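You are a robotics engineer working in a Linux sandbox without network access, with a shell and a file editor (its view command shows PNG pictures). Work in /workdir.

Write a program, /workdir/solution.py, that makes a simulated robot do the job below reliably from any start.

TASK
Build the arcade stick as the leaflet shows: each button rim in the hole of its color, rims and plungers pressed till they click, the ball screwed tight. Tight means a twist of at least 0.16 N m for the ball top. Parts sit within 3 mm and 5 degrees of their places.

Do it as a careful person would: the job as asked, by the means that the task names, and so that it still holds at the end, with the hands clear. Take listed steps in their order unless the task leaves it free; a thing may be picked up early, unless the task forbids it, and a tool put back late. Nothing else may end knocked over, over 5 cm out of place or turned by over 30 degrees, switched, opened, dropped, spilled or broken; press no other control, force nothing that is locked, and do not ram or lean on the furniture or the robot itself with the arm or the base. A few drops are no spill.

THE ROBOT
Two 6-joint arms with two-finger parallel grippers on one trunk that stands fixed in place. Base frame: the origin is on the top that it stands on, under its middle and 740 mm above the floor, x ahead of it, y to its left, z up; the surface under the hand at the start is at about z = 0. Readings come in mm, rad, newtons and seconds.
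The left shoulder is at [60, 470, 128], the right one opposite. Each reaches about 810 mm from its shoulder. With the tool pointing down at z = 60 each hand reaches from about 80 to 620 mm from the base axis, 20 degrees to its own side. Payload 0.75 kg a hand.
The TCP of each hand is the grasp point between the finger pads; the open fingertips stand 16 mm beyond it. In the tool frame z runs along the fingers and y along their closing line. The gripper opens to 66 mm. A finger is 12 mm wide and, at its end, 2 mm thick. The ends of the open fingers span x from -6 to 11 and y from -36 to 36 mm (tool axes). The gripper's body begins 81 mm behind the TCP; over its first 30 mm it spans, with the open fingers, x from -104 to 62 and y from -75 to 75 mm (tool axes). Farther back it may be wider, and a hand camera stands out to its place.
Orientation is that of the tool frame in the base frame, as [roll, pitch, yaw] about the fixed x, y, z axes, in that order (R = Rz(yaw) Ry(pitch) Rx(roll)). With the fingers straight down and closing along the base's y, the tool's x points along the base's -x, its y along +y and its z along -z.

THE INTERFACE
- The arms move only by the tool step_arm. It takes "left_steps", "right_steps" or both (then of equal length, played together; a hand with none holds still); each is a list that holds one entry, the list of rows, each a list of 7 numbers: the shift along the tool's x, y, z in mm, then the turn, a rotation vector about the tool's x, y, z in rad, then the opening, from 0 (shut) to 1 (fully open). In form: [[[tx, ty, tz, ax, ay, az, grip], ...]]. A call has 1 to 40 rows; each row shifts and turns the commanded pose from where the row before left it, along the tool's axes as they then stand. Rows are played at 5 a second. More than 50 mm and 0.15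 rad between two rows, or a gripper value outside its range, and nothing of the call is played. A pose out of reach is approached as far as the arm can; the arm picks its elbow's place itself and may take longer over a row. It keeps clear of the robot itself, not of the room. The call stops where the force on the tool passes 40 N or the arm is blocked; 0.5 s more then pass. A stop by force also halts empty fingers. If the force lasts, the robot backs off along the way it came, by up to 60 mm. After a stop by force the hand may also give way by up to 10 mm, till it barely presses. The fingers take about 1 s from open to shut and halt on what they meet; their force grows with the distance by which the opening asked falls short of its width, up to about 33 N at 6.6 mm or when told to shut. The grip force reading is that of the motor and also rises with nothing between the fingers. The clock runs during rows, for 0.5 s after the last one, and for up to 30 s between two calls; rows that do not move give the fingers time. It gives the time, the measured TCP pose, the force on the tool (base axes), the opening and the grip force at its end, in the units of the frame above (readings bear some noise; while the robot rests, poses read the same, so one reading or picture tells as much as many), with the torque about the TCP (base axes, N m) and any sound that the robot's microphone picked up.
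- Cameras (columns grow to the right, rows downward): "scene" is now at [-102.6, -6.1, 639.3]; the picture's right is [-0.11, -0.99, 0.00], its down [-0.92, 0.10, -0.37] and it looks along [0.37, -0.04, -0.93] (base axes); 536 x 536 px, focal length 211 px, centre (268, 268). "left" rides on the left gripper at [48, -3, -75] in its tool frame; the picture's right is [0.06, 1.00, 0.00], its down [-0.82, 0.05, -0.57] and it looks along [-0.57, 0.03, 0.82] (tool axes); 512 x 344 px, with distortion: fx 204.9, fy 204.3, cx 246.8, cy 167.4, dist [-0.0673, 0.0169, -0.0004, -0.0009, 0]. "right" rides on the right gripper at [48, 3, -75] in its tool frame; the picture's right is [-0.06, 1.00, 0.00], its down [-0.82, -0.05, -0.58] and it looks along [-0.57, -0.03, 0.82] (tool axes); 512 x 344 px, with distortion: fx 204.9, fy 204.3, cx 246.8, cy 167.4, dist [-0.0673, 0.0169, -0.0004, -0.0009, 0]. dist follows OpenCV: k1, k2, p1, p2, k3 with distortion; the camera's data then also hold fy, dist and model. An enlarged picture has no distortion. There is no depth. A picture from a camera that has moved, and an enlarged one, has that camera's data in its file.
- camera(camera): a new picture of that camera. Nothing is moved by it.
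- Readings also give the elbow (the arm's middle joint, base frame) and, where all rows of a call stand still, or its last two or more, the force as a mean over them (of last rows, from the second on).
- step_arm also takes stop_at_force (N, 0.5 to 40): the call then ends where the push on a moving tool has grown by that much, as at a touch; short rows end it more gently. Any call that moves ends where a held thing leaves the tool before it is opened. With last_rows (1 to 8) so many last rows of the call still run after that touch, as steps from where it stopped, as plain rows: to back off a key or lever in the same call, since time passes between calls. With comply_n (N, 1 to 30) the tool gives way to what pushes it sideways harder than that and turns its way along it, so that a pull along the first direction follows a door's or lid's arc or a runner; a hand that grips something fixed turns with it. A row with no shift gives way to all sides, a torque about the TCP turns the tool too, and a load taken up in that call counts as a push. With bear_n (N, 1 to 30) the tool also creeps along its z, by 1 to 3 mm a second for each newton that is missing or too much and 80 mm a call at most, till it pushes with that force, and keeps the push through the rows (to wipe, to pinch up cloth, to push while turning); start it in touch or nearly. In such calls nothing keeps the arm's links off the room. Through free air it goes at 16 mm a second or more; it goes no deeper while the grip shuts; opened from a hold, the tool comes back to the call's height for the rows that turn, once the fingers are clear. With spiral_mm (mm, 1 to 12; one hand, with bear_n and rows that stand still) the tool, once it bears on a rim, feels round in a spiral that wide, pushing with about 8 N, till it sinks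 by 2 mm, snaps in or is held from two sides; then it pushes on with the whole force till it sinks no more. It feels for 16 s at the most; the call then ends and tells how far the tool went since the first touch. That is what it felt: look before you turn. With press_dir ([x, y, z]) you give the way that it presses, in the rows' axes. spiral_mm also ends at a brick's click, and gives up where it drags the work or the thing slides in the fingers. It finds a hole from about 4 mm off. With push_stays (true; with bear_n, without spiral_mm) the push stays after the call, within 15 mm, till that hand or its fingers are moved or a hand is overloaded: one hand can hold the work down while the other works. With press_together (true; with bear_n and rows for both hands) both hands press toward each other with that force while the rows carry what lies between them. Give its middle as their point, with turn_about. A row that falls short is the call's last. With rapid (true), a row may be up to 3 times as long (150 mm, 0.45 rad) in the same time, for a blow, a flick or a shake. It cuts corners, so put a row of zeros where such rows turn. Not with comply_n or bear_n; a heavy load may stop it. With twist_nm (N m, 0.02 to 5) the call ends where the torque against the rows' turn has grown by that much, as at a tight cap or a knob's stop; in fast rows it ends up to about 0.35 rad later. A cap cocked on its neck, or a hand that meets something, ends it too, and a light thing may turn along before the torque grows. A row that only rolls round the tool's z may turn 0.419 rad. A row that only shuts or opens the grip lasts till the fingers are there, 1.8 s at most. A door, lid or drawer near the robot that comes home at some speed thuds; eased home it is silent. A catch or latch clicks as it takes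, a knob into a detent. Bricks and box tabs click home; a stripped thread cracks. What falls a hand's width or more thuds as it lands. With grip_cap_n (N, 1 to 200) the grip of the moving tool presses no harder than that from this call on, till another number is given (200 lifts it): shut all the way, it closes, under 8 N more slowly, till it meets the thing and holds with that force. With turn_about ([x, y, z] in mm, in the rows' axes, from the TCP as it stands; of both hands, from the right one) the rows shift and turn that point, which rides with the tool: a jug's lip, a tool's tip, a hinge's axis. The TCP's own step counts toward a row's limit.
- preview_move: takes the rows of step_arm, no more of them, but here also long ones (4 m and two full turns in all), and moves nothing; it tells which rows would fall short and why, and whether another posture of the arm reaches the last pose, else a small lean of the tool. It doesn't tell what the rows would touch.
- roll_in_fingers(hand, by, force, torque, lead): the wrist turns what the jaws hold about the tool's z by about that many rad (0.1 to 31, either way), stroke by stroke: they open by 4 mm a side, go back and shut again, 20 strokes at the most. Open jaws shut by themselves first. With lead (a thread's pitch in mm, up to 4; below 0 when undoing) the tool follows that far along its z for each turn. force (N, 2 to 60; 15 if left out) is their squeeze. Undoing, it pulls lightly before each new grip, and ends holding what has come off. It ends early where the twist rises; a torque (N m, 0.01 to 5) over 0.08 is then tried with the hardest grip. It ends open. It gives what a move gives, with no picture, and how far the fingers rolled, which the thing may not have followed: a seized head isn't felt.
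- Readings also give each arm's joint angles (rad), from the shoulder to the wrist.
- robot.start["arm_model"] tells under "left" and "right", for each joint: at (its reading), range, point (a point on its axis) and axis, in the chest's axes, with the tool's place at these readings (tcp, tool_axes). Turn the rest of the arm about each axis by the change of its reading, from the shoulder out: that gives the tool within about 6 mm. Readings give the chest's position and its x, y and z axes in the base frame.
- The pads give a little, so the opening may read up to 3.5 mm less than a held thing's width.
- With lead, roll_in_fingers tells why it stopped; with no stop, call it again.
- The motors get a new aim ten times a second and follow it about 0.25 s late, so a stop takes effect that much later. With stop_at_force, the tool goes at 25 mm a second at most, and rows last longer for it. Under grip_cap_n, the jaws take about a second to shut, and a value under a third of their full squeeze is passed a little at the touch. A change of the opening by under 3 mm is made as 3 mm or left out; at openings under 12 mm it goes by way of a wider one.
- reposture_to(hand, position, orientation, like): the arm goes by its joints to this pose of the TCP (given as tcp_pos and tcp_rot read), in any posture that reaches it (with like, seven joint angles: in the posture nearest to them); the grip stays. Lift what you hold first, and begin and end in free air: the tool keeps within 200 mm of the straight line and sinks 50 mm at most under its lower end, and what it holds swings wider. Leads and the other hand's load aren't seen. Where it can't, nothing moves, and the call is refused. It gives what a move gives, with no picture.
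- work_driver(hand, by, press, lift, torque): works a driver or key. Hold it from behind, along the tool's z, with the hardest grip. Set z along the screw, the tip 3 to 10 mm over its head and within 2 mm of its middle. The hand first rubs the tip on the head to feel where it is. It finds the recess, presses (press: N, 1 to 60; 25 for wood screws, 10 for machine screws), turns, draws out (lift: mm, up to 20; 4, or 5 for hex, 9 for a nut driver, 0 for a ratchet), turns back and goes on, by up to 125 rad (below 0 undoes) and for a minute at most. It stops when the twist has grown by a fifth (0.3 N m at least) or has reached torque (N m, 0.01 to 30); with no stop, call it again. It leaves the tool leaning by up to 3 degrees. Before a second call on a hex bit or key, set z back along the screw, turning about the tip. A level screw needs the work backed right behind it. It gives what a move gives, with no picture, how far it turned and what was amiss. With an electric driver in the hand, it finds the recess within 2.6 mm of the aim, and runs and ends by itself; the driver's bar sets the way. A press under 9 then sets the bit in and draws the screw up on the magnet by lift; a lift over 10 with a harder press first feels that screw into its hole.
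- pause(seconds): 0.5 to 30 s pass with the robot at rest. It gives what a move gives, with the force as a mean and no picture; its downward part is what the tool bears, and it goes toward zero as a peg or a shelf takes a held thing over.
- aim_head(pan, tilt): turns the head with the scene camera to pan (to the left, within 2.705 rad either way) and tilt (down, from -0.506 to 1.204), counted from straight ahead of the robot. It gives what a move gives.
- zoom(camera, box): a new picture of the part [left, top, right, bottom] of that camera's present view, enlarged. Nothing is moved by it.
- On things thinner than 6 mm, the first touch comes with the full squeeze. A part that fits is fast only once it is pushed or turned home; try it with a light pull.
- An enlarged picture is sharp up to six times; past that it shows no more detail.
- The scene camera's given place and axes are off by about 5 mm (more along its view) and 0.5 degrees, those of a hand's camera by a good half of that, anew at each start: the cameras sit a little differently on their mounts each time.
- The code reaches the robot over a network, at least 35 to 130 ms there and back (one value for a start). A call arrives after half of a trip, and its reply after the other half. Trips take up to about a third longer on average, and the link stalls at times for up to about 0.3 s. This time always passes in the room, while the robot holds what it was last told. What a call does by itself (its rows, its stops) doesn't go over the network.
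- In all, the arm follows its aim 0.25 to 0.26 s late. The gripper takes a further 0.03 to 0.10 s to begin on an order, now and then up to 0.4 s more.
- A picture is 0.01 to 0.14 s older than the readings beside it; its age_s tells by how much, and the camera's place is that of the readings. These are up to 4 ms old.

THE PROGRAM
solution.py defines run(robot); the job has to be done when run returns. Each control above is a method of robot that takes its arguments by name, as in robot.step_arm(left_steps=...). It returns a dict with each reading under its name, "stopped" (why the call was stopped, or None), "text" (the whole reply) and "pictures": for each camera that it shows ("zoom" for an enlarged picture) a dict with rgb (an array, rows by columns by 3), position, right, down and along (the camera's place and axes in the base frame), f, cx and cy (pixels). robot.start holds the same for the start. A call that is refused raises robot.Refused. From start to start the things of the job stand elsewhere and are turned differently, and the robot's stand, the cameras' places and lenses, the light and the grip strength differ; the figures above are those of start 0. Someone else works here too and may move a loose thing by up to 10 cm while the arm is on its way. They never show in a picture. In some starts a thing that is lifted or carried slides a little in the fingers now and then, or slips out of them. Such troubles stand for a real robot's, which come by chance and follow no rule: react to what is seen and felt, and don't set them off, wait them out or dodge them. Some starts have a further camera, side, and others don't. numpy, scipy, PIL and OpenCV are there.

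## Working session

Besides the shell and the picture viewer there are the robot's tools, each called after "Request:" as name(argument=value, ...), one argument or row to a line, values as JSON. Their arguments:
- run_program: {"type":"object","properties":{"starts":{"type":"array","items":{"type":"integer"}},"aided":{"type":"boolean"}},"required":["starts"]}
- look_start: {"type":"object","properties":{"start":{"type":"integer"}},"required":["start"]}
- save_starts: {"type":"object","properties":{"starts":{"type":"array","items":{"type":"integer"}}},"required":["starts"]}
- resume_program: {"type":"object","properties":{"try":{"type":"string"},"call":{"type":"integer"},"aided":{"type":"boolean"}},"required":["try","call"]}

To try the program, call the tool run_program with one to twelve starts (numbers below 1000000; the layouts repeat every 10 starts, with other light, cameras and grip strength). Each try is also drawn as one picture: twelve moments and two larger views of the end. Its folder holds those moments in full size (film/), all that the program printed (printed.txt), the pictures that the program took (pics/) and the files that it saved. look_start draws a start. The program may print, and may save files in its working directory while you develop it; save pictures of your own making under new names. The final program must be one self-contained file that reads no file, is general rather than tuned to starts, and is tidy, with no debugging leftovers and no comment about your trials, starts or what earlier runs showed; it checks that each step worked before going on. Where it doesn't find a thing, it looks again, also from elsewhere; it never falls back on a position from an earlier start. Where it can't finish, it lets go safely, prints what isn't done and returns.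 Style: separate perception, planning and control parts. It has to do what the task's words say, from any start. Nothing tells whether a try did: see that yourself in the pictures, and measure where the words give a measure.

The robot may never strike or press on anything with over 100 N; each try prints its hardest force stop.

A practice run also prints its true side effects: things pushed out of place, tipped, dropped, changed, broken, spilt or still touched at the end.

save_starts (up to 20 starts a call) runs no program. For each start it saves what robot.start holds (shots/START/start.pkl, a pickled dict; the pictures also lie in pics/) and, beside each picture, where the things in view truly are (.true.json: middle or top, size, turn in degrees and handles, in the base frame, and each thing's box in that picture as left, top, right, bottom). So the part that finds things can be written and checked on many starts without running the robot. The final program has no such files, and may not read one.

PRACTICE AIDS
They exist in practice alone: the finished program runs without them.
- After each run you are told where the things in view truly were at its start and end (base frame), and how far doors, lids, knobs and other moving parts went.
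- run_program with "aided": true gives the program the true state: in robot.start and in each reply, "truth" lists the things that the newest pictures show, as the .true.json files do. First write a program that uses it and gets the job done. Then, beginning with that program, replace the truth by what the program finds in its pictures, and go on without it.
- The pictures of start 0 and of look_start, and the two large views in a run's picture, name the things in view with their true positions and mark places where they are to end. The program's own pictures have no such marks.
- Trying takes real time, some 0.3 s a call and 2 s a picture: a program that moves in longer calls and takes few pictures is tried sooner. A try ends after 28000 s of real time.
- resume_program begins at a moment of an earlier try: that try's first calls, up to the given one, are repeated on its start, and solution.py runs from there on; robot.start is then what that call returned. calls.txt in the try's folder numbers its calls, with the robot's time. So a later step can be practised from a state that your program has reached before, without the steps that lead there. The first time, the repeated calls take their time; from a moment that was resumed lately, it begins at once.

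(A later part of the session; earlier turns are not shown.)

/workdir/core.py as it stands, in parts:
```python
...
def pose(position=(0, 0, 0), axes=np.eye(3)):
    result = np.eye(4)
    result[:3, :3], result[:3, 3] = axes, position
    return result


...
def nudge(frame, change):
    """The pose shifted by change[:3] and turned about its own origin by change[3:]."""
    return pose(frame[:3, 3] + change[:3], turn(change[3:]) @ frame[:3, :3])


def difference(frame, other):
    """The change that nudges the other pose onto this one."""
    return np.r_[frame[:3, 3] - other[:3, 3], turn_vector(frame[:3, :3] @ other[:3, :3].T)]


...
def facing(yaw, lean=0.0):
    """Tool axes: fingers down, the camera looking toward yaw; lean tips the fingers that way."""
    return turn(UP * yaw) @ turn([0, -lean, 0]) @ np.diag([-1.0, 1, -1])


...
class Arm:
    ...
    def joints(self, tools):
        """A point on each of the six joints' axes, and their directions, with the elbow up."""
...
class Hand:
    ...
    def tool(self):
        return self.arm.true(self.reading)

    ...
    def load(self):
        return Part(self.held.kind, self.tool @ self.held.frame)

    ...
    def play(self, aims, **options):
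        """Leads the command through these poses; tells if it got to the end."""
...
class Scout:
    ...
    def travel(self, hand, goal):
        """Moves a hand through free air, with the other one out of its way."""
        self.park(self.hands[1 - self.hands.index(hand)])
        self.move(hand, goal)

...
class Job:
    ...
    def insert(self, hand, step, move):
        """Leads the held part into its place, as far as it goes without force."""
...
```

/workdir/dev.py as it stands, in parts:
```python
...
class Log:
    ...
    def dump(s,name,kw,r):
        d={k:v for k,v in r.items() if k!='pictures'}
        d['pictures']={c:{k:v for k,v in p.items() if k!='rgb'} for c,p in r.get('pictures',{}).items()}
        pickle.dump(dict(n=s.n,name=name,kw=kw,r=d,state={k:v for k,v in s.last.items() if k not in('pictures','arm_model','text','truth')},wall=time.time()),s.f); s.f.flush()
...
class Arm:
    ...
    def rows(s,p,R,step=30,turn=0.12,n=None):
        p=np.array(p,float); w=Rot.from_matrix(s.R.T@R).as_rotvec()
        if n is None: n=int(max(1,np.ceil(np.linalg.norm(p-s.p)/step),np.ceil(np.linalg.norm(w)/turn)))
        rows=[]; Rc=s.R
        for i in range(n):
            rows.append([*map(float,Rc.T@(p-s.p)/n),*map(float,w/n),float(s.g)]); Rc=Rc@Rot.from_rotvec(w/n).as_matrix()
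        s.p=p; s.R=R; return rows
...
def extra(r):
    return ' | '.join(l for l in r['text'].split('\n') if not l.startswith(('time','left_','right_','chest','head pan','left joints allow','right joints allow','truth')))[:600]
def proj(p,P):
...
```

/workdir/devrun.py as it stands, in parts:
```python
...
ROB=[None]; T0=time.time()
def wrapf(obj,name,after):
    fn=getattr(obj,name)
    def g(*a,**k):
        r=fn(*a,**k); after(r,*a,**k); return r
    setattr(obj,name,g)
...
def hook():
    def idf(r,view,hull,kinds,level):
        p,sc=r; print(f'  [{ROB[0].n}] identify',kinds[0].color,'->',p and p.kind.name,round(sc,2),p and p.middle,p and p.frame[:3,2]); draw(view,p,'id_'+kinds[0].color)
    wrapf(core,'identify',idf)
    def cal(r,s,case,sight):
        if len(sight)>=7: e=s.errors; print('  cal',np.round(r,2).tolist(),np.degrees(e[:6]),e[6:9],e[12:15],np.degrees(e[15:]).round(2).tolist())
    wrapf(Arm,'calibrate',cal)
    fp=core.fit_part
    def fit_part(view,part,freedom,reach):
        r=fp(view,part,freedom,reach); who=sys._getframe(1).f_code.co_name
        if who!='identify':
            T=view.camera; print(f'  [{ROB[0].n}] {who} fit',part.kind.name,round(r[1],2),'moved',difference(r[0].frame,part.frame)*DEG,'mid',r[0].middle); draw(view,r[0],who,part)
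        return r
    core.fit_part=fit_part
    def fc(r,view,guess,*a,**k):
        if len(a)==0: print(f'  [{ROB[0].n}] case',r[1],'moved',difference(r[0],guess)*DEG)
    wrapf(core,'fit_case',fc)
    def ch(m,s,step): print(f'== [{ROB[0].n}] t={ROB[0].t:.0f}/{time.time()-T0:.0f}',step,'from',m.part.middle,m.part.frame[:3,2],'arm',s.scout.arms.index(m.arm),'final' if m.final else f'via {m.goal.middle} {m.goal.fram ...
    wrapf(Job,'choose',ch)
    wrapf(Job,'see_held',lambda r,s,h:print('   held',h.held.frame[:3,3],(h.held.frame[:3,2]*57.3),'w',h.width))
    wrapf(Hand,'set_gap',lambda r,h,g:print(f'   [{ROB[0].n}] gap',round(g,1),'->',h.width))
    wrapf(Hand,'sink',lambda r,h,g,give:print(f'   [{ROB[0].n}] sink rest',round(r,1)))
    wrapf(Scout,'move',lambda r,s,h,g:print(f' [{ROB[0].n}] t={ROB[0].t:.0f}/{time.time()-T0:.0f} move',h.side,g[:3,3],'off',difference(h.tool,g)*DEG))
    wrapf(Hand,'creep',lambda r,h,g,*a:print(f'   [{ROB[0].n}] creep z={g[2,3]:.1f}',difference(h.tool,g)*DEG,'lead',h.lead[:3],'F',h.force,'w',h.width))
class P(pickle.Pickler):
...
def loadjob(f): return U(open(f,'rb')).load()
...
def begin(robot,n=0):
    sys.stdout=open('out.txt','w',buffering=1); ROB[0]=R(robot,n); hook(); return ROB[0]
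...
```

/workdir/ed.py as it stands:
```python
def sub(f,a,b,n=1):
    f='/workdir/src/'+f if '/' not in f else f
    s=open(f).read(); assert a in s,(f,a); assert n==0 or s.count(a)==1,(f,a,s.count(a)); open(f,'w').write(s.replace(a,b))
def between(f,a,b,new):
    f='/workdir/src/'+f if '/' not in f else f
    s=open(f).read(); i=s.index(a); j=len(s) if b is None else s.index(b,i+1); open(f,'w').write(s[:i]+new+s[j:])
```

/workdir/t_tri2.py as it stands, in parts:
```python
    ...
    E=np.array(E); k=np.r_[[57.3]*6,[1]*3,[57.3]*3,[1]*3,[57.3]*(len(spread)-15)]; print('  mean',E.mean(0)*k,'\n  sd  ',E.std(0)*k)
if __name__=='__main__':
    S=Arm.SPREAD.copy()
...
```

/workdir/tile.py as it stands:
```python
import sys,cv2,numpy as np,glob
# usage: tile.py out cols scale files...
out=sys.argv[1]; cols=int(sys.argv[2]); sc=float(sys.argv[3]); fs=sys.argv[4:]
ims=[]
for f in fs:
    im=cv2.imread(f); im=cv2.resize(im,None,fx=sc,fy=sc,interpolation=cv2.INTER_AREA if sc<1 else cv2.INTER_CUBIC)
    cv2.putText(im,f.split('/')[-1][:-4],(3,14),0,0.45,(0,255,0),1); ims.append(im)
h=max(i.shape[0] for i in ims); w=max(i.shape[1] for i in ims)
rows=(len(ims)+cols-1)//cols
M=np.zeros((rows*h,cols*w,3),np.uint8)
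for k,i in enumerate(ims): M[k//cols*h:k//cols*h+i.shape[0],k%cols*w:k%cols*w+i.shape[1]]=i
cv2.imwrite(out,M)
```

```bash
cd /workdir && cat runs/016_start0/out.txt | cut -c1-190 | head -120
```

```text
== [122] t=0/0 teal rim in its hole from [392.6 266.4  12.1] [0. 0. 1.] arm 0 final cost 7.6 pick z [-0.53, -0.3, -0.79] place z [-0.0, -0.61, -0.79]
 [123] t=191/5 move right [ 345.1 -469.8  200. ] off [-0.7  2.  -7.1  0.   1.6  0.2]
 [124] t=194/6 move left [401.6 271.7  82.2] off [-2.1  2.8 -3.9  0.4  0.4 -0. ]
   [125] creep z=70.2 [-0.1  1.8 -0.4  0.3  0.3  0.3] lead [ 0.1 -1.8  0.3] F [ 2.6 -0.3  4.4] w 45.1
  [126] identify teal -> teal rim 0.94 [392.5 267.2  12.6] [0. 0. 1.]
   [127] creep z=56.7 [-0.7 -0.3 -0.3  0.2  0.1  0. ] lead [ 0.8 -1.5  0.6] F [ 3.  -0.2  5.5] w 45.1
   [128] creep z=44.7 [ 0.1 -0.5  0.5 -0.1 -0.1 -0.2] lead [ 0.7 -0.9  0.1] F [ 3.3 -0.5  4.4] w 45.1
   [129] creep z=36.7 [ 0.4 -0.4 -0.3 -0.1 -0.1 -0.3] lead [ 0.3 -0.5  0.5] F [ 2.5 -0.9  4.5] w 45.1
   [130] creep z=30.7 [ 0.1 -0.3 -0.1  0.  -0.1 -0.2] lead [ 0.1 -0.2  0.5] F [ 2.9 -1.   4.2] w 45.1
   [131] gap 0 -> 27.6
 [133] t=206/18 move left [ 265.9 -163.3  124.1] off [-0.3  2.1 -9.1  1.1  0.4 -0.2]
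   [134] creep z=110.1 [ 1.2  0.5 -4.6  0.8  0.1  0.1] lead [-1.4 -0.6  4.6] F [ 1.2 -3.   4.5] w 27.6
  [135] see_held fit teal rim 0.97 moved [ 0.1 -0.2  0.4  0.7  0.  -0. ] mid [ 267.2 -172.7   88.4]
   held [-9.7 -0.1 29.1] [ 35.5  -0.  -45. ] w 27.6
  [136] case 57 moved [ 0.2 -0.2 -0.2 -0.6  0.2 -0.1]
   [137] creep z=97.4 [ -1.6   1.1 -11.7   1.2   0.4  -0.2] lead [ 0.1 -1.9 16.2] F [  5.6 -11.9   2.7] w 27.6
   [138] creep z=89.4 [-1.8  0.3 -5.5  0.8  0.3 -0.2] lead [ 1.8 -2.3 21.7] F [-0.4 -2.2 -0.5] w 27.6
  [139] see_held fit teal rim 0.99 moved [ 0.2 -0.2  0.1 -0.   0.   0. ] mid [ 264.2 -173.6   67.2]
   held [-9.5 -0.3 29.1] [ 35.5  -0.  -45. ] w 27.6
  [140] case 57 moved [ 0.   0.1 -1.1 -1.2 -0.1  0. ]
   [141] creep z=85.7 [-0.8 -0.1 -7.8  0.9  0.3 -0.1] lead [ 2.5 -2.3 29.6] F [  7.9 -21.7  -0.3] w 27.6
   [142] creep z=83.2 [-0.7 -0.1 -5.7  0.3  0.3 -0.2] lead [ 3.1 -2.3 35.3] F [  9.6 -23.9  -2.9] w 27.6
   [143] creep z=75.1 [-0.5  0.4  1.1  0.3  0.2 -0.1] lead [ 3.5 -2.7 34.3] F [  9.2 -25.6  -1.4] w 27.6
   [144] creep z=73.6 [-0.2  0.5  1.1  0.1  0.1 -0. ] lead [ 3.6 -3.1 33.2] F [  9.9 -24.9  -1.1] w 27.6
   [145] creep z=72.2 [ 0.6 -0.2  2.7 -0.3 -0.1  0.2] lead [ 3.4 -3.1 30.5] F [  7.8 -20.8  -1.9] w 27.6
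   [146] creep z=72.4 [ 0.4 -0.2  1.4 -0.4 -0.2  0.2] lead [ 3.4 -3.  29.1] F [  7.7 -19.9  -0.9] w 27.6
   [146] sink rest 8.0
   [147] creep z=71.3 [ 0.6 -0.1  1.9 -0.5 -0.2  0.3] lead [ 2.9 -2.9 27.2] F [  7.4 -19.    0.2] w 27.6
   [148] creep z=70.6 [ 0.4  0.2  2.3 -0.5 -0.1  0.2] lead [ 2.8 -2.9 24.8] F [-1.   0.5 -2.9] w 27.6
   [149] creep z=70.5 [ 0.4  0.2  2.6 -0.5 -0.1  0.2] lead [ 2.8 -3.  22.2] F [  4.4 -10.    0. ] w 27.6
   [150] creep z=70.6 [ 0.1  0.6  0.3 -0.5 -0.2  0.1] lead [ 2.8 -3.1 21.9] F [  5.7 -15.3  -0.2] w 27.6
   [151] creep z=68.4 [ 0.1  0.5  2.3 -0.5 -0.5  0.1] lead [ 2.8 -3.3 19.5] F [-3.2  6.1 -2.7] w 27.6
   [152] creep z=68.2 [-0.2  0.5  2.7 -0.4 -0.4  0.1] lead [ 2.9 -3.4 16.7] F [-5.6 12.3 -1.8] w 27.6
   [153] creep z=68.4 [ 0.3 -0.2  3.6 -0.6 -0.4  0. ] lead [ 2.9 -3.3 13.1] F [-7.9 18.7 -0.3] w 27.6
   [154] creep z=69.6 [ 0.2 -0.3  2.7 -0.8 -0.4 -0.1] lead [ 2.9 -3.2 10.3] F [-2.8  6.9  4.3] w 27.6
   [155] creep z=69.8 [ 0.2 -0.4  2.4 -0.7 -0.4  0. ] lead [ 2.9 -3.1  7.9] F [-7.6 17.6  1.4] w 27.6
   [156] creep z=69.7 [ 0.3 -0.3  2.4 -0.8 -0.4 -0.1] lead [ 2.8 -3.   5.5] F [-5.6 12.1  6.1] w 27.6
   [157] creep z=69.6 [ 0.3 -0.3 -2.7 -0.4 -0.2 -0.3] lead [ 2.8 -2.9  8.2] F [-8.8 19.5  1.6] w 27.6
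   [158] creep z=64.4 [ 0.3 -0.5  2.5 -0.4 -0.2 -0.3] lead [ 2.7 -2.8  5.8] F [-2.1  4.7  4.9] w 27.6
   [159] creep z=64.4 [ 0.4 -0.7  2.4 -0.4 -0.1 -0.2] lead [ 2.6 -2.5  3.4] F [-1.8  4.1  6.9] w 27.6
   [160] creep z=64.4 [ 0.3 -0.8  2.4 -0.5  0.3  0.1] lead [ 2.6 -2.3  1.1] F [ 1.9 -1.7 13.1] w 27.6
   [161] creep z=64.3 [ 0.2 -0.9  2.5 -0.6  0.2  0.2] lead [ 2.5 -2.  -1.3] F [ 2.8 -0.9 14.2] w 27.6
   [162] creep z=64.3 [ 0.2 -1.1  2.5 -0.7  0.2  0.2] lead [ 2.5 -1.7 -3.7] F [ 2.   1.4 15.7] w 27.6
   [163] creep z=64.3 [ 0.2 -1.   2.4 -1.   0.2  0.5] lead [ 2.6 -1.3 -6.1] F [ 1.1  0.3 16.9] w 27.6
   [164] creep z=64.1 [ 0.2 -1.1  2.6 -1.   0.2  0.5] lead [ 2.6 -1.  -8.6] F [-8.9 23.3 10.4] w 27.6
   [165] creep z=64.2 [ 0.2 -1.1  2.5 -1.   0.1  0.4] lead [  2.6  -0.6 -11.1] F [-8.1 21.1 13.7] w 27.6
   [165] sink rest 9.0
   [167] gap 37.0 -> 37.5
   [169] gap 23.0 -> 22.5
 [170] t=233/48 move left [ 265.9 -164.3  110.7] off [-1.6  2.4 -9.1  1.   0.3 -0.1]
   [171] creep z=98.7 [-0.9  2.7 -5.8  0.8 -0.1  0. ] lead [ 0.8 -2.8  5.6] F [ 2.1 -4.4  5.6] w 22.5
  [172] case 72 moved [ 0.  -0.  -0.6 -0.3 -0.5  0.1]
   [173] creep z=88.1 [-1.8  0.8 -4.5  1.1  0.6  0. ] lead [ 2.4 -3.7 10.2] F [-8.  21.2 -0.4] w 22.5
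   [174] creep z=81.1 [-0.5 -2.9  4.  -0.3 -0.2 -0.5] lead [ 2.9 -0.8  6.3] F [ 1.4 -4.2  4.5] w 22.5
   [175] creep z=77.1 [ 0.3 -0.7 -0.7 -0.1 -0.  -0.2] lead [ 2.7 -0.1  7. ] F [ 1.8 -6.2  7.3] w 22.8
   [176] creep z=73.9 [ 0.5 -1.   2.1 -0.6  0.   0.2] lead [2.3 1.  5. ] F [  4.6 -15.6   9.9] w 22.5
   [177] creep z=73.5 [ 0.4 -0.9  2.5 -0.7  0.   0.2] lead [2.2 1.3 2.5] F [  6.3 -17.7   9.6] w 22.5
   [178] creep z=73.5 [ 0.4 -0.8  2.5 -1.  -0.1  0.3] lead [2.2 1.5 0.1] F [  7.3 -19.3  10.8] w 22.5
   [179] creep z=73.5 [ 0.4 -0.7  2.5 -1.  -0.1  0.3] lead [ 2.1  1.8 -2.4] F [  3.8 -10.8  10. ] w 22.5
   [180] creep z=73.5 [ 0.5 -0.5  2.5 -0.9 -0.1  0.4] lead [ 2.1  1.9 -4.9] F [-3.2  7.6  7.9] w 22.5
   [181] creep z=73.4 [ 0.5 -0.4  2.5 -0.9 -0.1  0.4] lead [ 2.   2.1 -7.4] F [ 2.4 -4.3 10.7] w 22.5
   [182] creep z=73.5 [ 0.5 -0.4  2.6 -0.9 -0.3  0.1] lead [  1.9   2.2 -10. ] F [-1.4  4.4 10.3] w 22.5
   [183] creep z=73.6 [ 0.6 -0.6  2.4 -0.7 -0.2  0. ] lead [  1.8   2.4 -12.4] F [-6.9 16.7  7.9] w 22.5
   [184] creep z=73.5 [ 0.6 -0.7  2.5 -0.7 -0.2  0.1] lead [  1.7   2.7 -14.9] F [-2.1  4.1 12.1] w 22.5
   [185] creep z=73.5 [ 0.4 -0.9  2.5 -0.9 -0.1  0.2] lead [  1.7   3.  -17.4] F [ 2.8 -7.9 17.4] w 22.5
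   [186] creep z=73.5 [ 0.1 -1.1  2.5 -0.8 -0.3  0.3] lead [  1.7   3.3 -20. ] F [ 2.  -5.8 18.5] w 22.5
   [187] creep z=73.5 [ 0.2 -1.1  2.5 -0.9 -0.3  0.3] lead [  1.7   3.7 -22.5] F [ 2.7 -5.8 21. ] w 22.5
   [188] creep z=73.5 [ 0.2 -1.1  2.5 -0.9 -0.4  0.1] lead [  1.7   4.1 -25. ] F [-5.8 13.  15.5] w 22.5
   [189] creep z=73.5 [ 0.2 -1.1  2.5 -0.9 -0.5  0.1] lead [  1.8   4.4 -27.6] F [-2.4  8.5 18.6] w 22.5
   [190] creep z=73.5 [ 0.3 -1.1  2.6 -0.9 -0.3  0. ] lead [  1.8   4.8 -30.1] F [-5.  13.1 19.9] w 22.5
   [191] creep z=73.6 [ 0.3 -1.   2.3 -1.  -0.2  0.1] lead [  1.8   5.1 -32.4] F [ 1.9 -3.  24.8] w 22.5
  [192] step_arm:  heard: snap
   [192] creep z=73.4 [ 0.3 -1.2  2.3 -1.1 -0.2  0.1] lead [  1.8   5.5 -34.7] F [ 0.6  0.2 27.9] w 22.5
   [192] sink rest 10.6
SAVED teal rim in its hole at call 194
== [194] t=252/64 pink rim in its hole from [407.5 -47.7  12.2] [0. 0. 1.] arm 1 final cost 0.8 pick z [0.25, 0.07, -0.97] place z [0.22, -0.13, -0.97]
 [195] t=257/67 move left [340.4 472.  200. ] off [-0.1 -0.2 -7.7  0.1  2.1  0. ]
 [196] t=265/70 move right [400.8 -49.5  84.7] off [-0.3 -5.6 -6.9 -0.9  0.6 -0.5]
   [197] creep z=72.7 [ 0.8 -2.2 -1.7 -0.2  0.3 -0. ] lead [-0.7  2.2  1.7] F [1.6 1.3 5.1] w 45.1
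  [198] identify pink -> pink rim 0.97 [407.8 -47.7  11.7] [0. 0. 1.]
   [199] creep z=58.2 [-0.7  0.3 -0.7 -0.2  0.4 -0.1] lead [0.  1.9 2.3] F [2.5 2.1 5.4] w 45.1
   [200] creep z=46.2 [ 0.2 -0.1  0.8 -0.1 -0.1 -0.1] lead [-0.1  1.9  1.6] F [1.6 2.2 4.6] w 45.1
   [201] creep z=38.2 [ 0.1  0.6 -0.6 -0.2 -0.1 -0.1] lead [-0.3  1.3  2.2] F [2.1 2.1 4.5] w 45.1
   [202] creep z=32.2 [-0.5 -0.   0.4 -0.1 -0.1  0.1] lead [0.2 1.3 1.9] F [2.7 1.5 5.8] w 45.1
   [203] gap 0 -> 27.1
 [205] t=275/78 move right [ 258.5 -126.5  126.5] off [  1.1  -0.4 -13.4  -1.4   1.    0.1]
   [206] creep z=112.5 [ 1.  -2.1 -5.7 -1.2  0.6 -0. ] lead [-0.9  2.   5.7] F [4.  6.7 3.5] w 27.1
  [207] see_held fit pink rim 0.94 moved [ 0.2 -0.1 -0.1 -0.1 -0.3  0. ] mid [ 266.5 -133.1   88.2]
   held [ 0.2  0.  31.7] [ 14.4   0.  -55.5] w 27.1
  [208] case 89 moved [-0.2  0.3 -0.6 -0.5  0.   0. ]
   [209] creep z=98.5 [ 0.4  0.5  5.4  0.2 -0.2  0. ] lead [-1.3  1.5  0.3] F [0.8 2.2 5.1] w 27.1
   [210] creep z=90.5 [-1.1  0.1  0.3  0.4 -0.   0.1] lead [-0.2  1.4 -0. ] F [1.3 1.6 5.1] w 27.1
  [211] see_held fit pink rim 0.97 moved [-0.4 -0.1 -0.1  0.3  0.6 -0. ] mid [ 263.1 -129.5   72.1]
   held [-0.1  0.3 31.7] [ 15.1   0.  -55.3] w 27.1
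  [212] case 98 moved [-0.1 -0.2 -0.6 -0.4  0.   0. ]
   [213] creep z=86.4 [-0.   0.1 -0.3  0.2 -0.1 -0.1] lead [-0.2  1.3  0.3] F [0.8 1.3 5.7] w 27.1
   [214] creep z=83.9 [-0.4 -0.2 -0.5 -0.1  0.  -0.1] lead [0.2 1.6 0.8] F [-0.8 -3.3  1.8] w 27.1
   [215] creep z=80.9 [-0.2 -0.2 -0.  -0.3  0.1 -0. ] lead [0.4 1.8 0.8] F [-1.5 -2.   4.6] w 27.1
   [216] creep z=78.3 [-0.   0.6 -0.7  0.2 -0.  -0.1] lead [0.4 1.2 1.5] F [0.4 2.5 4.5] w 27.1
   [217] creep z=75.1 [-0.4  0.7  1.   0.3 -0.1 -0.1] lead [0.7 0.6 0.5] F [0.5 0.3 5.9] w 27.1
   [218] creep z=73.6 [ 0.2 -0.2 -1.3  0.1 -0.1  0. ] lead [0.6 0.7 1.8] F [-2.3 -3.5  1.8] w 27.1
   [219] creep z=69.8 [ 0.2 -0.5  1.1 -0.1  0.1 -0. ] lead [0.4 1.2 0.7] F [-0.2 -0.8  3.2] w 27.1
   [220] creep z=68.4 [ 0.3  0.3 -0.2 -0.2  0.1  0.1] lead [0.2 0.9 1. ] F [-0.9 -0.9  6.9] w 27.1
   [221] creep z=66.4 [ 0.2  0.4  1.6 -0.1 -0.  -0.1] lead [-0.1  0.5 -0.7] F [ 0.1  3.4 11.6] w 27.1
   [222] creep z=66.4 [ 0.1  0.4  1.6 -0.  -0.3 -0.2] lead [-0.1  0.4 -2.2] F [ 1.4  6.9 14. ] w 27.1
   [223] creep z=66.4 [ 0.1  0.4  1.6  0.2 -0.4 -0.1] lead [-0.1  0.3 -3.7] F [ 0.7  5.7 16.6] w 27.1
   [224] creep z=66.4 [ 0.   0.4  1.6  0.3 -0.4 -0.1] lead [-0.2  0.2 -5.3] F [-0.4  4.9 20.1] w 27.1
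   [224] sink rest 1.6
   [225] creep z=65.4 [-0.   0.3  2.5  0.6 -0.5  0.1] lead [-0.2 -0.  -7.7] F [-0.2  4.6 21.7] w 27.1
   [226] creep z=65.5 [-0.   0.3  2.5  0.6 -0.5  0.1] lead [ -0.2  -0.1 -10.2] F [-3.4  1.2 22.8] w 27.1
   [227] creep z=65.5 [-0.   0.3  2.5  0.7 -0.3  0.1] lead [ -0.2  -0.2 -12.6] F [-2.   3.5 28.5] w 27.1
   [228] creep z=65.4 [-0.   0.3  2.5  0.7 -0.3  0.3] lead [ -0.2  -0.2 -15.1] F [-5.5 -5.  27.7] w 27.1
   [229] creep z=65.4 [-0.1  0.3  2.5  0.7 -0.4  0.3] lead [ -0.2  -0.3 -17.5] F [-5.4 -4.2 32.2] w 27.1
   [230] creep z=65.4 [-0.1  0.4  2.4  0.7 -0.4  0.3] lead [ -0.2  -0.4 -19.9] F [-10.4 -13.4  33.2] w 27.1
  [231] step_arm: stopped in row 1 (right hand): the force on the tool passed its limit at 40 N (the readings are from after the stop); the commanded pose is now the measured one stops so fa
   [231] creep z=65.3 [ 0.1  0.2  2.7  0.7 -0.4  0.3] lead [0. 0. 0.] F [-0.1  1.4  4.1] w 27.1
   [231] sink rest 9.7
  [232] step_arm:  stops so far: 1, the hardest at 40 N
  [233] step_arm:  stops so far: 1, the hardest at 40 N
   [233] gap 37.0 -> 37.3
```

```bash
cd /workdir && cat runs/016_start0/out.txt | cut -c1-170 | sed -n '121,260p'
```

```text
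  [234] step_arm:  stops so far: 1, the hardest at 40 N
  [235] step_arm:  stops so far: 1, the hardest at 40 N
   [235] gap 23.0 -> 23.2
  [237] step_arm:  stops so far: 1, the hardest at 40 N
 [237] t=299/101 move right [ 261.5 -127.   114. ] off [ -1.   -0.8 -11.   -1.7   0.6   0.4]
  [238] step_arm:  stops so far: 1, the hardest at 40 N
   [238] creep z=102.0 [-1.   0.1 -4.6 -1.   0.3  0.3] lead [ 1.1 -0.1  4.5] F [2.1 4.3 4. ] w 23.2
  [239] case 107 moved [ 0.3 -0.2 -0.4 -0.2 -0.  -0. ]
  [240] step_arm:  stops so far: 1, the hardest at 40 N
   [240] creep z=90.9 [-1.3  0.1  0.1 -0.3 -0.   0.3] lead [ 2.4 -0.3  4.5] F [1.4 3.9 4. ] w 23.2
  [241] step_arm:  stops so far: 1, the hardest at 40 N
   [241] creep z=83.9 [ 1.4 -0.1  3.9  0.3 -0.  -0.1] lead [ 1.  -0.1  0.6] F [0.  1.9 4.3] w 23.2
  [242] step_arm:  stops so far: 1, the hardest at 40 N
   [242] creep z=79.9 [ 0.8 -1.5 -0.1  0.3 -0.  -0.2] lead [0.2 1.4 0.7] F [1.4 0.3 5.2] w 23.2
  [243] step_arm:  stops so far: 1, the hardest at 40 N
   [243] creep z=77.3 [ 0.9 -0.8  0.   0.2 -0.1 -0.2] lead [-0.7  2.1  0.7] F [-0.3 -0.5  5.4] w 23.2
  [244] step_arm:  stops so far: 1, the hardest at 40 N
   [244] creep z=74.8 [ 0.7 -0.5  2.4  0.2 -0.1 -0.2] lead [-1.3  2.7 -1.7] F [ 1.3 -1.1  9.8] w 23.2
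  [245] step_arm:  stops so far: 1, the hardest at 40 N
   [245] creep z=74.7 [ 0.7 -0.1  2.6  0.3 -0.2 -0.3] lead [-1.5  2.7 -4.2] F [ 3.3 -1.  15.5] w 23.2
  [246] step_arm:  stops so far: 1, the hardest at 40 N
   [246] creep z=74.8 [ 0.9  0.1  2.4  0.3 -0.3 -0.3] lead [-1.8  2.7 -6.6] F [ 4.1 -0.5 19.5] w 23.2
  [247] step_arm:  stops so far: 1, the hardest at 40 N
   [247] creep z=74.7 [ 0.8  0.1  2.5  0.4 -0.4 -0.3] lead [-2.   2.6 -9.1] F [-0.6 -6.2 19.6] w 23.2
  [248] step_arm:  stops so far: 1, the hardest at 40 N
   [248] creep z=74.7 [ 0.9  0.2  2.5  0.4 -0.4 -0.3] lead [ -2.3   2.6 -11.6] F [ 0.9 -5.9 24.6] w 23.2
  [249] step_arm:  heard: snap | stops so far: 1, the hardest at 40 N
   [249] creep z=74.7 [ 0.8 -0.   1.3  0.4 -0.5 -0.3] lead [ -2.6   2.6 -12.8] F [-0.5 -6.  28.8] w 24.4
   [249] sink rest 8.1
  [250] step_arm:  stops so far: 1, the hardest at 40 N
  [251] step_arm:  stops so far: 1, the hardest at 40 N
SAVED pink rim in its hole at call 251
== [251] t=310/111 green rim in its hole from [307.  259.6  11.5] [0. 0. 1.] arm 0 final cost 4.0 pick z [0.43, 0.25, -0.87] place z [0.13, -0.48, -0.87]
  [252] step_arm:  stops so far: 1, the hardest at 40 N
 [252] t=316/114 move right [ 345.1 -469.8  200. ] off [-3.4  0.2 -3.6  0.2  0.9  0.1]
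  [253] step_arm:  stops so far: 1, the hardest at 40 N
 [253] t=319/115 move left [304.8 258.3  86.7] off [-1.2  3.4 -2.4  0.2  1.2  0.1]
  [254] step_arm:  stops so far: 1, the hardest at 40 N
   [254] creep z=74.7 [-0.7  0.7  1.2  0.1  0.7  0.6] lead [ 0.5 -1.  -1.1] F [ 0.4 -1.8  5.9] w 50.6
  [255] identify green -> green rim 0.92 [307.4 261.1  12. ] [0. 0. 1.]
  [256] step_arm:  stops so far: 1, the hardest at 40 N
   [256] creep z=61.2 [-0.  -0.5 -0.8  0.1  0.4 -0. ] lead [ 0.5 -0.6 -0.3] F [-0.5 -1.8  5.7] w 50.6
  [257] step_arm:  stops so far: 1, the hardest at 40 N
   [257] creep z=49.2 [ 0.5 -0.3  0.3  0.1  0.2  0. ] lead [-0.1 -0.5 -0.6] F [ 0.5 -0.9  5.5] w 50.6
  [258] step_arm:  stops so far: 1, the hardest at 40 N
   [258] creep z=41.2 [ 0.6 -0.1 -0.1 -0.2 -0.2  0.1] lead [-0.6 -0.4 -0.5] F [ 0.7 -2.3  5.4] w 50.6
  [259] step_arm:  stops so far: 1, the hardest at 40 N
   [259] creep z=35.2 [-0.7 -0.   0.3 -0.2 -0.1 -0.1] lead [ 0.2 -0.3 -0.8] F [ 1.5 -2.3  5.1] w 50.6
  [260] step_arm:  stops so far: 1, the hardest at 40 N
   [260] gap 0 -> 32.7
  [261] step_arm:  stops so far: 1, the hardest at 40 N
  [262] step_arm:  stops so far: 1, the hardest at 40 N
 [262] t=331/126 move left [ 210.4 -141.5  129.2] off [ 2.9  3.6 -9.6  1.2  0.7  0.7]
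  [263] step_arm:  stops so far: 1, the hardest at 40 N
   [263] creep z=115.2 [ 2.6  1.2 -3.6  0.8  0.8  0.4] lead [-2.8 -1.3  3.7] F [ 0.9 -4.   5.3] w 32.4
  [264] see_held fit green rim 0.96 moved [-0.3 -0.5  0.1  0.   0.  -0. ] mid [ 213.3 -143.9   89.1]
   held [13.7 -0.4 31.7] [-28.6  -0.  -49.7] w 32.4
  [265] case 123 moved [-0.6 -0.1 -0.2 -0.  -0.1  0.1]
  [266] step_arm:  stops so far: 1, the hardest at 40 N
   [266] creep z=102.2 [ 0.1  0.5 -3.8  0.8  0.2 -0. ] lead [-3.  -1.9  7.5] F [ 1.8 -6.2  3.8] w 32.4
  [267] step_arm:  stops so far: 1, the hardest at 40 N
   [267] creep z=94.2 [-0.9  0.  -2.8  0.3  0.  -0.2] lead [-2.2 -2.  10.4] F [ 1.8 -9.   4.1] w 32.4
  [268] see_held fit green rim 0.99 moved [ 0.1  0.1 -0.1  0.1  0.   0. ] mid [ 209.7 -143.8   68.8]
   held [13.8 -0.3 31.8] [-28.7  -0.  -49.6] w 32.4
  [269] case 136 moved [ 0.2 -0.  -0.2 -0.  -0.  -0.1]
  [270] step_arm:  stops so far: 1, the hardest at 40 N
   [270] creep z=90.3 [-1.  -0.1 -0.   0.3  0.  -0.2] lead [-1.3 -1.9 10.4] F [ 1.5 -6.9  3.3] w 32.4
  [271] step_arm:  stops so far: 1, the hardest at 40 N
   [271] creep z=87.8 [-0.3 -0.2  0.5 -0.1  0.   0.2] lead [-1.  -1.7  9.9] F [ 1.4 -8.   3.4] w 32.4
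  [272] step_arm:  stops so far: 1, the hardest at 40 N
   [272] creep z=85.8 [-0.  -0.4  0.9 -0.3 -0.   0.1] lead [-0.9 -1.2  9. ] F [ 1.6 -7.8  4.5] w 32.4
  [273] step_arm:  stops so far: 1, the hardest at 40 N
   [273] creep z=84.2 [-0.5  0.7 -0.2 -0.1  0.3  0.1] lead [-0.4 -1.9  9.2] F [ 0.4 -5.   2.2] w 32.4
  [274] step_arm:  stops so far: 1, the hardest at 40 N
   [274] creep z=81.5 [-0.2  0.7  2.4 -0.1  0.2  0.2] lead [-0.2 -2.7  6.9] F [0.  2.8 2.4] w 32.4
  [275] step_arm:  stops so far: 1, the hardest at 40 N
   [275] creep z=81.4 [ 0.4  0.3  0.5 -0.1  0.  -0.4] lead [-0.3 -2.8  6.5] F [-3.7  9.6  2.6] w 32.4
  [276] step_arm:  stops so far: 1, the hardest at 40 N
   [276] creep z=79.3 [ 0.7  0.1  1.  -0.  -0.1 -0.5] lead [-0.6 -2.8  5.6] F [-2.6  7.3  3.4] w 32.4
  [277] step_arm:  stops so far: 1, the hardest at 40 N
   [277] creep z=77.8 [ 0.3 -0.4  0.8 -0.  -0.1 -0.3] lead [-0.6 -2.7  4.8] F [-1.9  6.6  4.3] w 32.4
  [278] step_arm:  stops so far: 1, the hardest at 40 N
   [278] creep z=76.1 [-0.2 -0.8  1.4 -0.   0.   0. ] lead [-0.6 -2.5  3.5] F [-1.5  4.1  7.1] w 32.4
   [278] sink rest 7.2
  [279] step_arm:  stops so far: 1, the hardest at 40 N
   [279] creep z=75.0 [-0.2 -0.8  0.6 -0.1 -0.1  0.1] lead [-0.4 -1.7  2.9] F [ 0.1 -0.5  6.9] w 32.4
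  [280] step_arm:  stops so far: 1, the hardest at 40 N
   [280] creep z=73.0 [-0.2 -0.6 -0.6 -0.1 -0.2  0.1] lead [-0.1 -1.1  3.4] F [ 0.1 -1.9  5.1] w 32.4
  [281] step_arm:  stops so far: 1, the hardest at 40 N
   [281] creep z=69.9 [-0.  -0.4  1.7 -0.3 -0.1  0.1] lead [-0.1 -0.7  1.7] F [-3.   8.3  3.7] w 32.4
  [282] step_arm:  stops so far: 1, the hardest at 40 N
   [282] creep z=69.1 [ 0.1 -0.5  2.4 -0.3 -0.1  0.1] lead [-0.1 -0.5 -0.7] F [-1.1  1.9  7.7] w 32.4
  [283] step_arm:  stops so far: 1, the hardest at 40 N
   [283] creep z=69.0 [ 0.  -0.6  2.4 -0.4 -0.   0.2] lead [-0.1 -0.3 -3.2] F [ 0.1 -4.3 15.3] w 32.4
  [284] step_arm:  stops so far: 1, the hardest at 40 N
   [284] creep z=68.9 [-0.  -0.6  2.5 -0.5 -0.1  0.2] lead [-0.  -0.1 -5.7] F [-1.2 -2.7 16.2] w 32.4
  [285] step_arm:  stops so far: 1, the hardest at 40 N
   [285] creep z=68.9 [ 0.  -0.5  2.5 -0.8 -0.  -0.2] lead [ 0.   0.  -8.1] F [-0.8 -4.1 16.6] w 32.4
  [286] step_arm:  stops so far: 1, the hardest at 40 N
   [286] creep z=68.9 [ 0.  -0.6  2.5 -0.8 -0.  -0.2] lead [  0.1   0.2 -10.5] F [-1.8  6.6 15.1] w 32.4
  [287] step_arm:  stops so far: 1, the hardest at 40 N
   [287] creep z=68.9 [ 0.  -0.6  2.5 -0.8 -0.  -0.2] lead [  0.1   0.4 -12.9] F [-2.4  4.3 18.2] w 32.4
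  [288] step_arm:  stops so far: 1, the hardest at 40 N
   [288] creep z=68.9 [-0.  -0.7  2.4 -0.9 -0.  -0.2] lead [  0.2   0.6 -15.3] F [-2.2  7.5 18. ] w 32.4
  [289] step_arm:  stops so far: 1, the hardest at 40 N
   [289] creep z=68.8 [ 0.1 -0.7  2.5 -1.  -0.  -0.1] lead [  0.3   0.8 -17.7] F [-2.7  4.7 20. ] w 32.4
  [290] step_arm:  stops so far: 1, the hardest at 40 N
   [290] creep z=68.8 [-0.  -0.7  2.6 -0.9 -0.2  0.3] lead [  0.3   1.1 -20.3] F [-6.2 24.6 15.8] w 32.4
  [291] step_arm:  stops so far: 1, the hardest at 40 N
   [291] creep z=68.9 [ 0.1 -0.7  2.5 -0.9 -0.2  0.3] lead [  0.4   1.3 -22.8] F [-6.4 22.5 19.8] w 32.4
  [292] step_arm:  stops so far: 1, the hardest at 40 N
   [292] creep z=68.9 [ 0.1 -0.8  2.5 -0.9 -0.2  0.4] lead [  0.4   1.6 -25.4] F [-5.4 18.3 23.4] w 32.4
  [293] step_arm:  stops so far: 1, the hardest at 40 N
   [293] creep z=68.9 [ 0.2 -0.8  2.4 -0.9 -0.1  0.3] lead [  0.5   1.8 -27.8] F [-8.5 28.7 21.9] w 32.4
  [294] step_arm:  stops so far: 1, the hardest at 40 N
   [294] creep z=68.8 [ 0.2 -0.8  2.5 -0.9 -0.1  0.2] lead [  0.5   2.1 -30.3] F [-7.8 26.5 24.2] w 32.4
  [295] step_arm:  stops so far: 1, the hardest at 40 N
   [295] creep z=68.9 [ 0.2 -0.8  2.5 -1.  -0.1  0.2] lead [  0.5   2.4 -32.8] F [-4.7  9.7 32.9] w 32.4
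  [296] step_arm:  stops so far: 1, the hardest at 40 N
   [296] creep z=68.9 [ 0.2 -0.8  2.5 -1.  -0.1  0.2] lead [  0.5   2.7 -35.3] F [-8.2 26.5 27.2] w 32.4
  [297] step_arm:  stops so far: 1, the hardest at 40 N
   [297] creep z=68.9 [ 0.2 -0.9  2.4 -1.  -0.1  0.1] lead [  0.5   3.  -37.7] F [-7.4 28.4 26.2] w 32.4
   [297] sink rest 9.0
  [298] step_arm:  stops so far: 1, the hardest at 40 N
  [299] step_arm:  stops so far: 1, the hardest at 40 N
   [299] gap 43.0 -> 43.2
  [300] step_arm:  stops so far: 1, the hardest at 40 N
  [301] step_arm:  stops so far: 1, the hardest at 40 N
   [301] gap 29.0 -> 29.4
  [302] step_arm:  stops so far: 1, the hardest at 40 N
 [302] t=361/164 move left [ 210.3 -143.   115.9] off [  0.1   1.5 -13.9   1.6   1.    0. ]
  [303] step_arm:  stops so far: 1, the hardest at 40 N
   [303] creep z=103.9 [ 0.6  0.1 -5.3  1.   0.8  0. ] lead [-0.8 -0.3  5.4] F [ 1.7 -5.2  4. ] w 29.4
  [304] case 136 moved [-0.1 -0.  -0.  -0.  -0.1  0. ]
  [305] step_arm:  stops so far: 1, the hardest at 40 N
   [305] creep z=92.9 [ 2.   1.6 -5.9  0.8  0.3  0.3] lead [-2.9 -1.9 11.3] F [ 3.3 -9.3  3.3] w 29.4
  [306] step_arm:  stops so far: 1, the hardest at 40 N
   [306] creep z=85.9 [-0.1  0.3 -1.   0.3  0.2  0.1] lead [-2.8 -2.2 12.3] F [ 1.4 -8.3  3.2] w 29.4
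  [307] step_arm:  stops so far: 1, the hardest at 40 N
   [307] creep z=81.9 [-0.  -0.6  2.5  0.   0.1 -0. ] lead [-2.9 -1.6  9.9] F [ 2.2 -8.2  3.3] w 29.4
```

```bash
cd /workdir && cat runs/016_start0/out.txt | grep -v "stops so far" | cut -c1-170 | tail -28; python3 tile.py a.png 3 0.9 runs/016_start0/v/v0135*.jpg runs/016_start0/v/v0211*.jpg runs/016_start0/v/v0268*.jpg $(ls runs/016_start0/pics/*zoom*.png | sed -n '6p;12p;18p'); ls runs/016_start0/pics | head -50
```

```text
   [309] creep z=79.5 [-0.3 -0.6  1.  -0.4 -0.  -0.1] lead [-1.8 -0.5  8.8] F [ 1.7 -9.1  5.8] w 29.4
   [310] creep z=78.0 [-0.2 -0.7  2.3 -0.5 -0.  -0.1] lead [-1.5  0.2  6.6] F [  2.3 -11.2   9.3] w 29.4
   [311] creep z=77.8 [-0.2 -0.7  2.5 -0.4 -0.2 -0.2] lead [-1.3  0.4  4.1] F [  1.7 -11.3   8.7] w 29.4
   [312] creep z=77.8 [-0.2 -0.7  2.4 -0.5 -0.3 -0. ] lead [-1.2  0.6  1.7] F [  2.4 -11.4  11.4] w 29.4
   [313] creep z=77.6 [-0.3 -0.6  2.5 -0.6 -0.1  0.1] lead [-1.1  0.8 -0.8] F [-1.6  8.   6.9] w 29.4
   [314] creep z=77.7 [-0.2 -0.6  2.6 -0.6 -0.1  0.4] lead [-1.   1.  -3.4] F [ 1.  -5.9 10.5] w 29.4
   [315] creep z=77.7 [-0.2 -0.7  2.5 -0.6 -0.1  0.4] lead [-0.9  1.2 -6. ] F [ 1.  -4.8 13.6] w 29.4
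   [316] creep z=77.7 [-0.3 -0.7  2.5 -0.6 -0.3 -0. ] lead [-0.8  1.4 -8.5] F [-1.7  3.7 12. ] w 29.4
   [317] creep z=77.7 [-0.3 -0.8  2.5 -0.6 -0.3 -0. ] lead [ -0.7   1.7 -11.1] F [-0.8  2.2 13.5] w 29.4
   [318] creep z=77.7 [-0.1 -1.4  2.2 -0.9 -0.4 -0. ] lead [ -0.6   2.1 -13.3] F [ 0.6 -3.5 17.8] w 29.4
   [319] creep z=77.4 [-0.1 -1.3  2.5 -1.2 -0.3  0.1] lead [ -0.4   2.5 -15.8] F [-1.   3.8 17. ] w 29.4
   [320] creep z=77.5 [ 0.  -1.2  2.6 -1.2 -0.3 -0. ] lead [ -0.3   2.9 -18.4] F [-2.9  9.1 15.2] w 29.4
   [321] creep z=77.6 [ 0.  -1.3  2.4 -1.2 -0.3 -0. ] lead [ -0.2   3.4 -20.8] F [-4.2 17.9 15. ] w 29.4
   [322] creep z=77.5 [ 0.  -1.2  2.5 -1.2 -0.4 -0.1] lead [ -0.1   3.8 -23.3] F [-3.   5.4 19.7] w 29.4
   [323] creep z=77.5 [ 0.1 -1.3  2.6 -1.1 -0.3  0.1] lead [ -0.1   4.2 -25.9] F [-6.3 22.2 15.5] w 29.4
   [324] creep z=77.5 [ 0.1 -1.3  2.5 -1.1 -0.3  0.3] lead [  0.    4.6 -28.5] F [-2.1  2.5 22.1] w 29.4
   [325] creep z=77.5 [ 0.1 -1.3  2.3 -1.2 -0.2  0.2] lead [  0.1   5.1 -30.8] F [-3.4  8.3 22.1] w 29.4
   [325] sink rest 10.0
Traceback (most recent call last):
  File "solution.py", line 11, in run
    job.do(STEPS[k]); save(job,str(STEPS[k]))
    ~~~~~~^^^^^^^^^^
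  File "/workdir/core.py", line 1635, in do
    self.fit(hand, step, move)
    ~~~~~~~~^^^^^^^^^^^^^^^^^^
  File "/workdir/core.py", line 1627, in fit
    raise Trouble(f"the {step.kind.name} did not click")
core.Trouble: the green rim did not click
145_zoom.json
145_zoom.png
150_zoom.json
150_zoom.png
160_zoom.json
160_zoom.png
161_zoom.json
161_zoom.png
164_zoom.json
164_zoom.png
165_zoom.json
165_zoom.png
199_zoom.json
199_zoom.png
227_zoom.json
227_zoom.png
237_zoom.json
237_zoom.png
238_zoom.json
238_zoom.png
241_zoom.json
241_zoom.png
242_zoom.json
242_zoom.png
270_zoom.json
270_zoom.png
288_zoom.json
288_zoom.png
297_zoom.json
297_zoom.png
298_zoom.json
298_zoom.png
301_zoom.json
301_zoom.png
302_zoom.json
302_zoom.png
339_zoom.json
339_zoom.png
```

View /workdir/a.png

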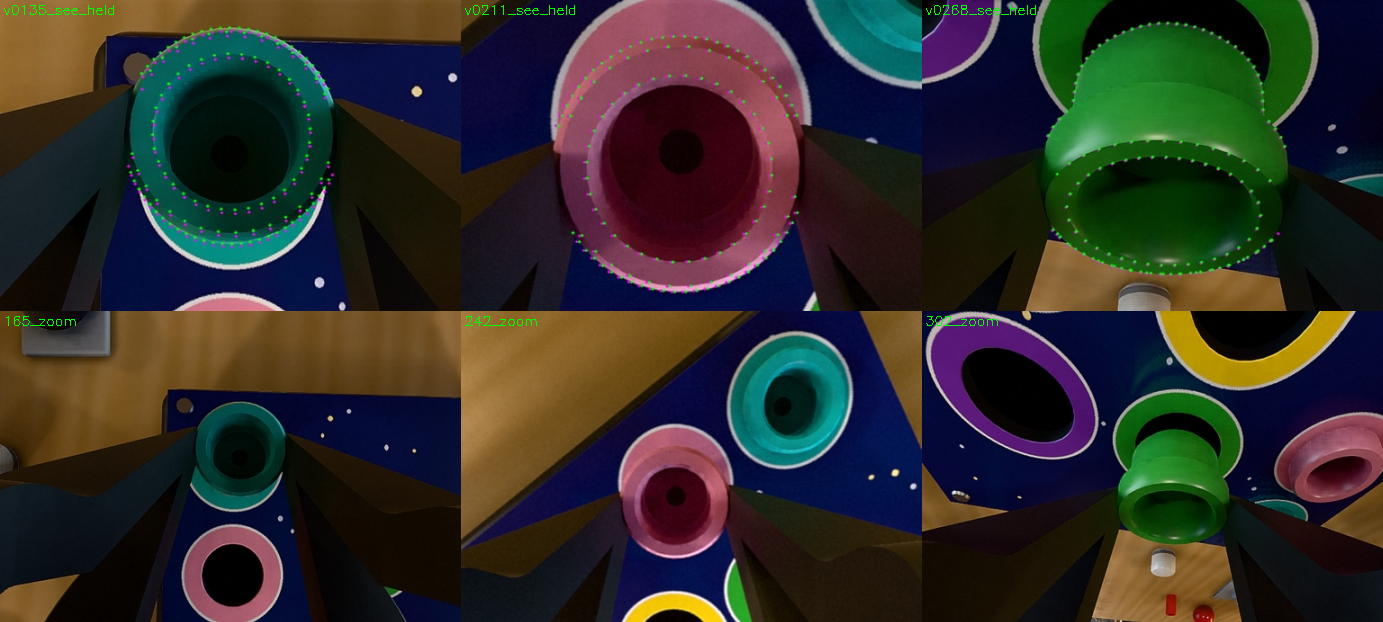

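```bash
cd /workdir && python3 - <<'E'
from ed import *
sub('/workdir/dev.py',"'truth')))[:600]","'truth','stops so far')))[:600]")
sub('/workdir/devrun.py',"    wrapf(Scout,'move',","""    LOG=open('plays.pkl','wb')
    def pl(r,h,aims,**k): pickle.dump((ROB[0].n,h.side,h.command,h.reading,h.adrift,h.force,np.array(h.reply[h.side+'_joint angles']),len(aims),h.held is not None),LOG); LOG.flush()
    wrapf(Hand,'play',pl)
    wrapf(Scout,'move',""")
E
cat > solution.py <<'E'
import sys; sys.path.insert(0,'/workdir')
from devrun import *
STATE='runs/014_start0/st/122.pkl'
def run(robot):
    r=begin(robot,122)
    try:
        s=loadjob('/workdir/'+STATE); rng=np.random.default_rng(0)
        for k,p,yaw,lean in ((0,(300,260,90),-0.7,0),(0,(200,0,150),-1.2,0.1),(0,(230,-130,120),-1.3,0.55),(0,(240,330,90),0.5,-0.3),(1,(260,-120,120),1.0,0),(1,(350,-350,90),-1.0,0.5),(1,(250,-100,120),-2,-0.7)):
            h=s.hands[k]; T=pose(p,facing(yaw,lean)); s.travel(h,T); c=h.command
            for i in range(26):
                sc=(14,14,5,2)[i%4]
                h.play([nudge(c if i%4<2 else h.command,np.r_[rng.normal(0,sc/1.5,3),rng.normal(0,sc*0.001,3)])])
                if i%5==0: h.play([h.command])
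    except Exception: traceback.print_exc(file=sys.stdout)
E
```

```text
(no output)
```

Request:
resume_program(
  try="014_start0",
  call=122,
)

```text
start 0: the program ran to its end; ended at 359 s after 200 calls; force stops 0; side effects: none; picture: runs/017_start0/film.png
truly, at the start (base frame, mm): arcade stick case middle [208.0, -60.0, 47.0], turned -89.0 degrees; dust cover middle [370.0, -267.0, 15.0], turned -86.0 degrees; shaft sleeve middle [303.0, -456.0, 14.0], turned -64.0 degrees; red button rim middle [253.0, 264.0, 12.0], turned -81.0 degrees; yellow button rim middle [11.0, 285.0, 12.0], turned 122.0 degrees; green button rim middle [316.0, 261.0, 12.0], turned -148.0 degrees; blue button rim middle [327.0, 137.0, 12.0], turned -165.0 degrees; orange button rim middle [491.0, 220.0, 12.0], turned 63.0 degrees; purple button rim middle [70.0, 165.0, 12.0], turned -130.0 degrees; pink button rim middle [414.0, -49.0, 12.0], turned 152.0 degrees; teal button rim middle [401.0, 266.0, 12.0], turned 40.0 degrees; white plunger middle [55.0, -240.0, 11.0], turned -169.0 degrees; white plunger middle [402.0, -175.0, 11.0], turned -86.0 degrees; white plunger middle [6.0, -124.0, 11.0], turned -115.0 degrees; white plunger middle [257.0, -325.0, 11.0], turned 109.0 degrees; white plunger middle [433.0, -456.0, 11.0], turned 101.0 degrees
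truly, at the end (base frame, mm): arcade stick case middle [208.0, -60.0, 47.0], turned -89.0 degrees; dust cover middle [370.0, -267.0, 15.0], turned -86.0 degrees; shaft sleeve middle [303.0, -456.0, 14.0], turned -64.0 degrees; red button rim middle [253.0, 264.0, 12.0], turned -81.0 degrees; yellow button rim middle [11.0, 285.0, 12.0], turned 122.0 degrees; green button rim middle [316.0, 261.0, 12.0], turned -148.0 degrees; blue button rim middle [327.0, 137.0, 12.0], turned -165.0 degrees; orange button rim middle [491.0, 220.0, 12.0], turned 63.0 degrees; purple button rim middle [70.0, 165.0, 12.0], turned -130.0 degrees; pink button rim middle [414.0, -49.0, 12.0], turned 152.0 degrees; teal button rim middle [401.0, 266.0, 12.0], turned 40.0 degrees; white plunger middle [55.0, -240.0, 11.0], turned -169.0 degrees; white plunger middle [402.0, -175.0, 11.0], turned -86.0 degrees; white plunger middle [6.0, -124.0, 11.0], turned -115.0 degrees; white plunger middle [257.0, -325.0, 11.0], turned 109.0 degrees; white plunger middle [433.0, -456.0, 11.0], turned 101.0 degrees
```

```bash
cd /workdir && cat > t_fric.py <<'E'
from devrun import *
import matplotlib; matplotlib.use('Agg'); import matplotlib.pyplot as plt
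def plays(d):
    f=open(d+'/plays.pkl','rb'); o=[]
    while True:
        try: o.append(pickle.load(f))
        except EOFError: return o
def jac(arm,tool):
    p,a=arm.joints(tool); return np.array([np.r_[np.cross(x,tool[:3,3]-q),x] for q,x in zip(p,a)]).T
def dq(arm,a,b): return np.linalg.solve(jac(arm,nudge(b,difference(a,b)/2)),difference(a,b))
if __name__=='__main__':
    s=loadjob('runs/014_start0/st/122.pkl'); P=plays('runs/017_start0'); rows=[]; g=-1
    for a,b in zip(P,P[1:]):
        if a[1]!=b[1] or b[7]>1: g+=1; continue
        arm=s.arms[b[1]=='right']
        rows.append((g,dq(arm,b[2],b[3]),dq(arm,b[3],a[3]),np.abs(b[2]-a[2]).max()<1e-6,difference(b[3],a[3]),(b[6]-a[6])[[0,1,3,4,5,6]]))
    fig,ax=plt.subplots(2,3,figsize=(15,8))
    for j in range(6):
        A=ax.flat[j]; A.scatter([np.degrees(r[2][j]) for r in rows if not r[3]],[np.degrees(r[1][j]) for r in rows if not r[3]],c=[r[0] for r in rows if not r[3]],cmap='tab10',s=14); A.set_title(f'joint {j}: lag vs motion (deg)'); A.grid()
    plt.tight_layout(); plt.savefig('a.png',dpi=80)
    print(np.array([r[4][:3] for r in rows if r[3]]).T); print(np.degrees(rows[3][2]).round(2).tolist(),np.degrees(rows[3][5]).round(2).tolist())
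E
python3 t_fric.py
```

```text
Traceback (most recent call last):
  File "/workdir/t_fric.py", line 2, in <module>
    import matplotlib; matplotlib.use('Agg'); import matplotlib.pyplot as plt
    ^^^^^^^^^^^^^^^^^
ModuleNotFoundError: No module named 'matplotlib'
```

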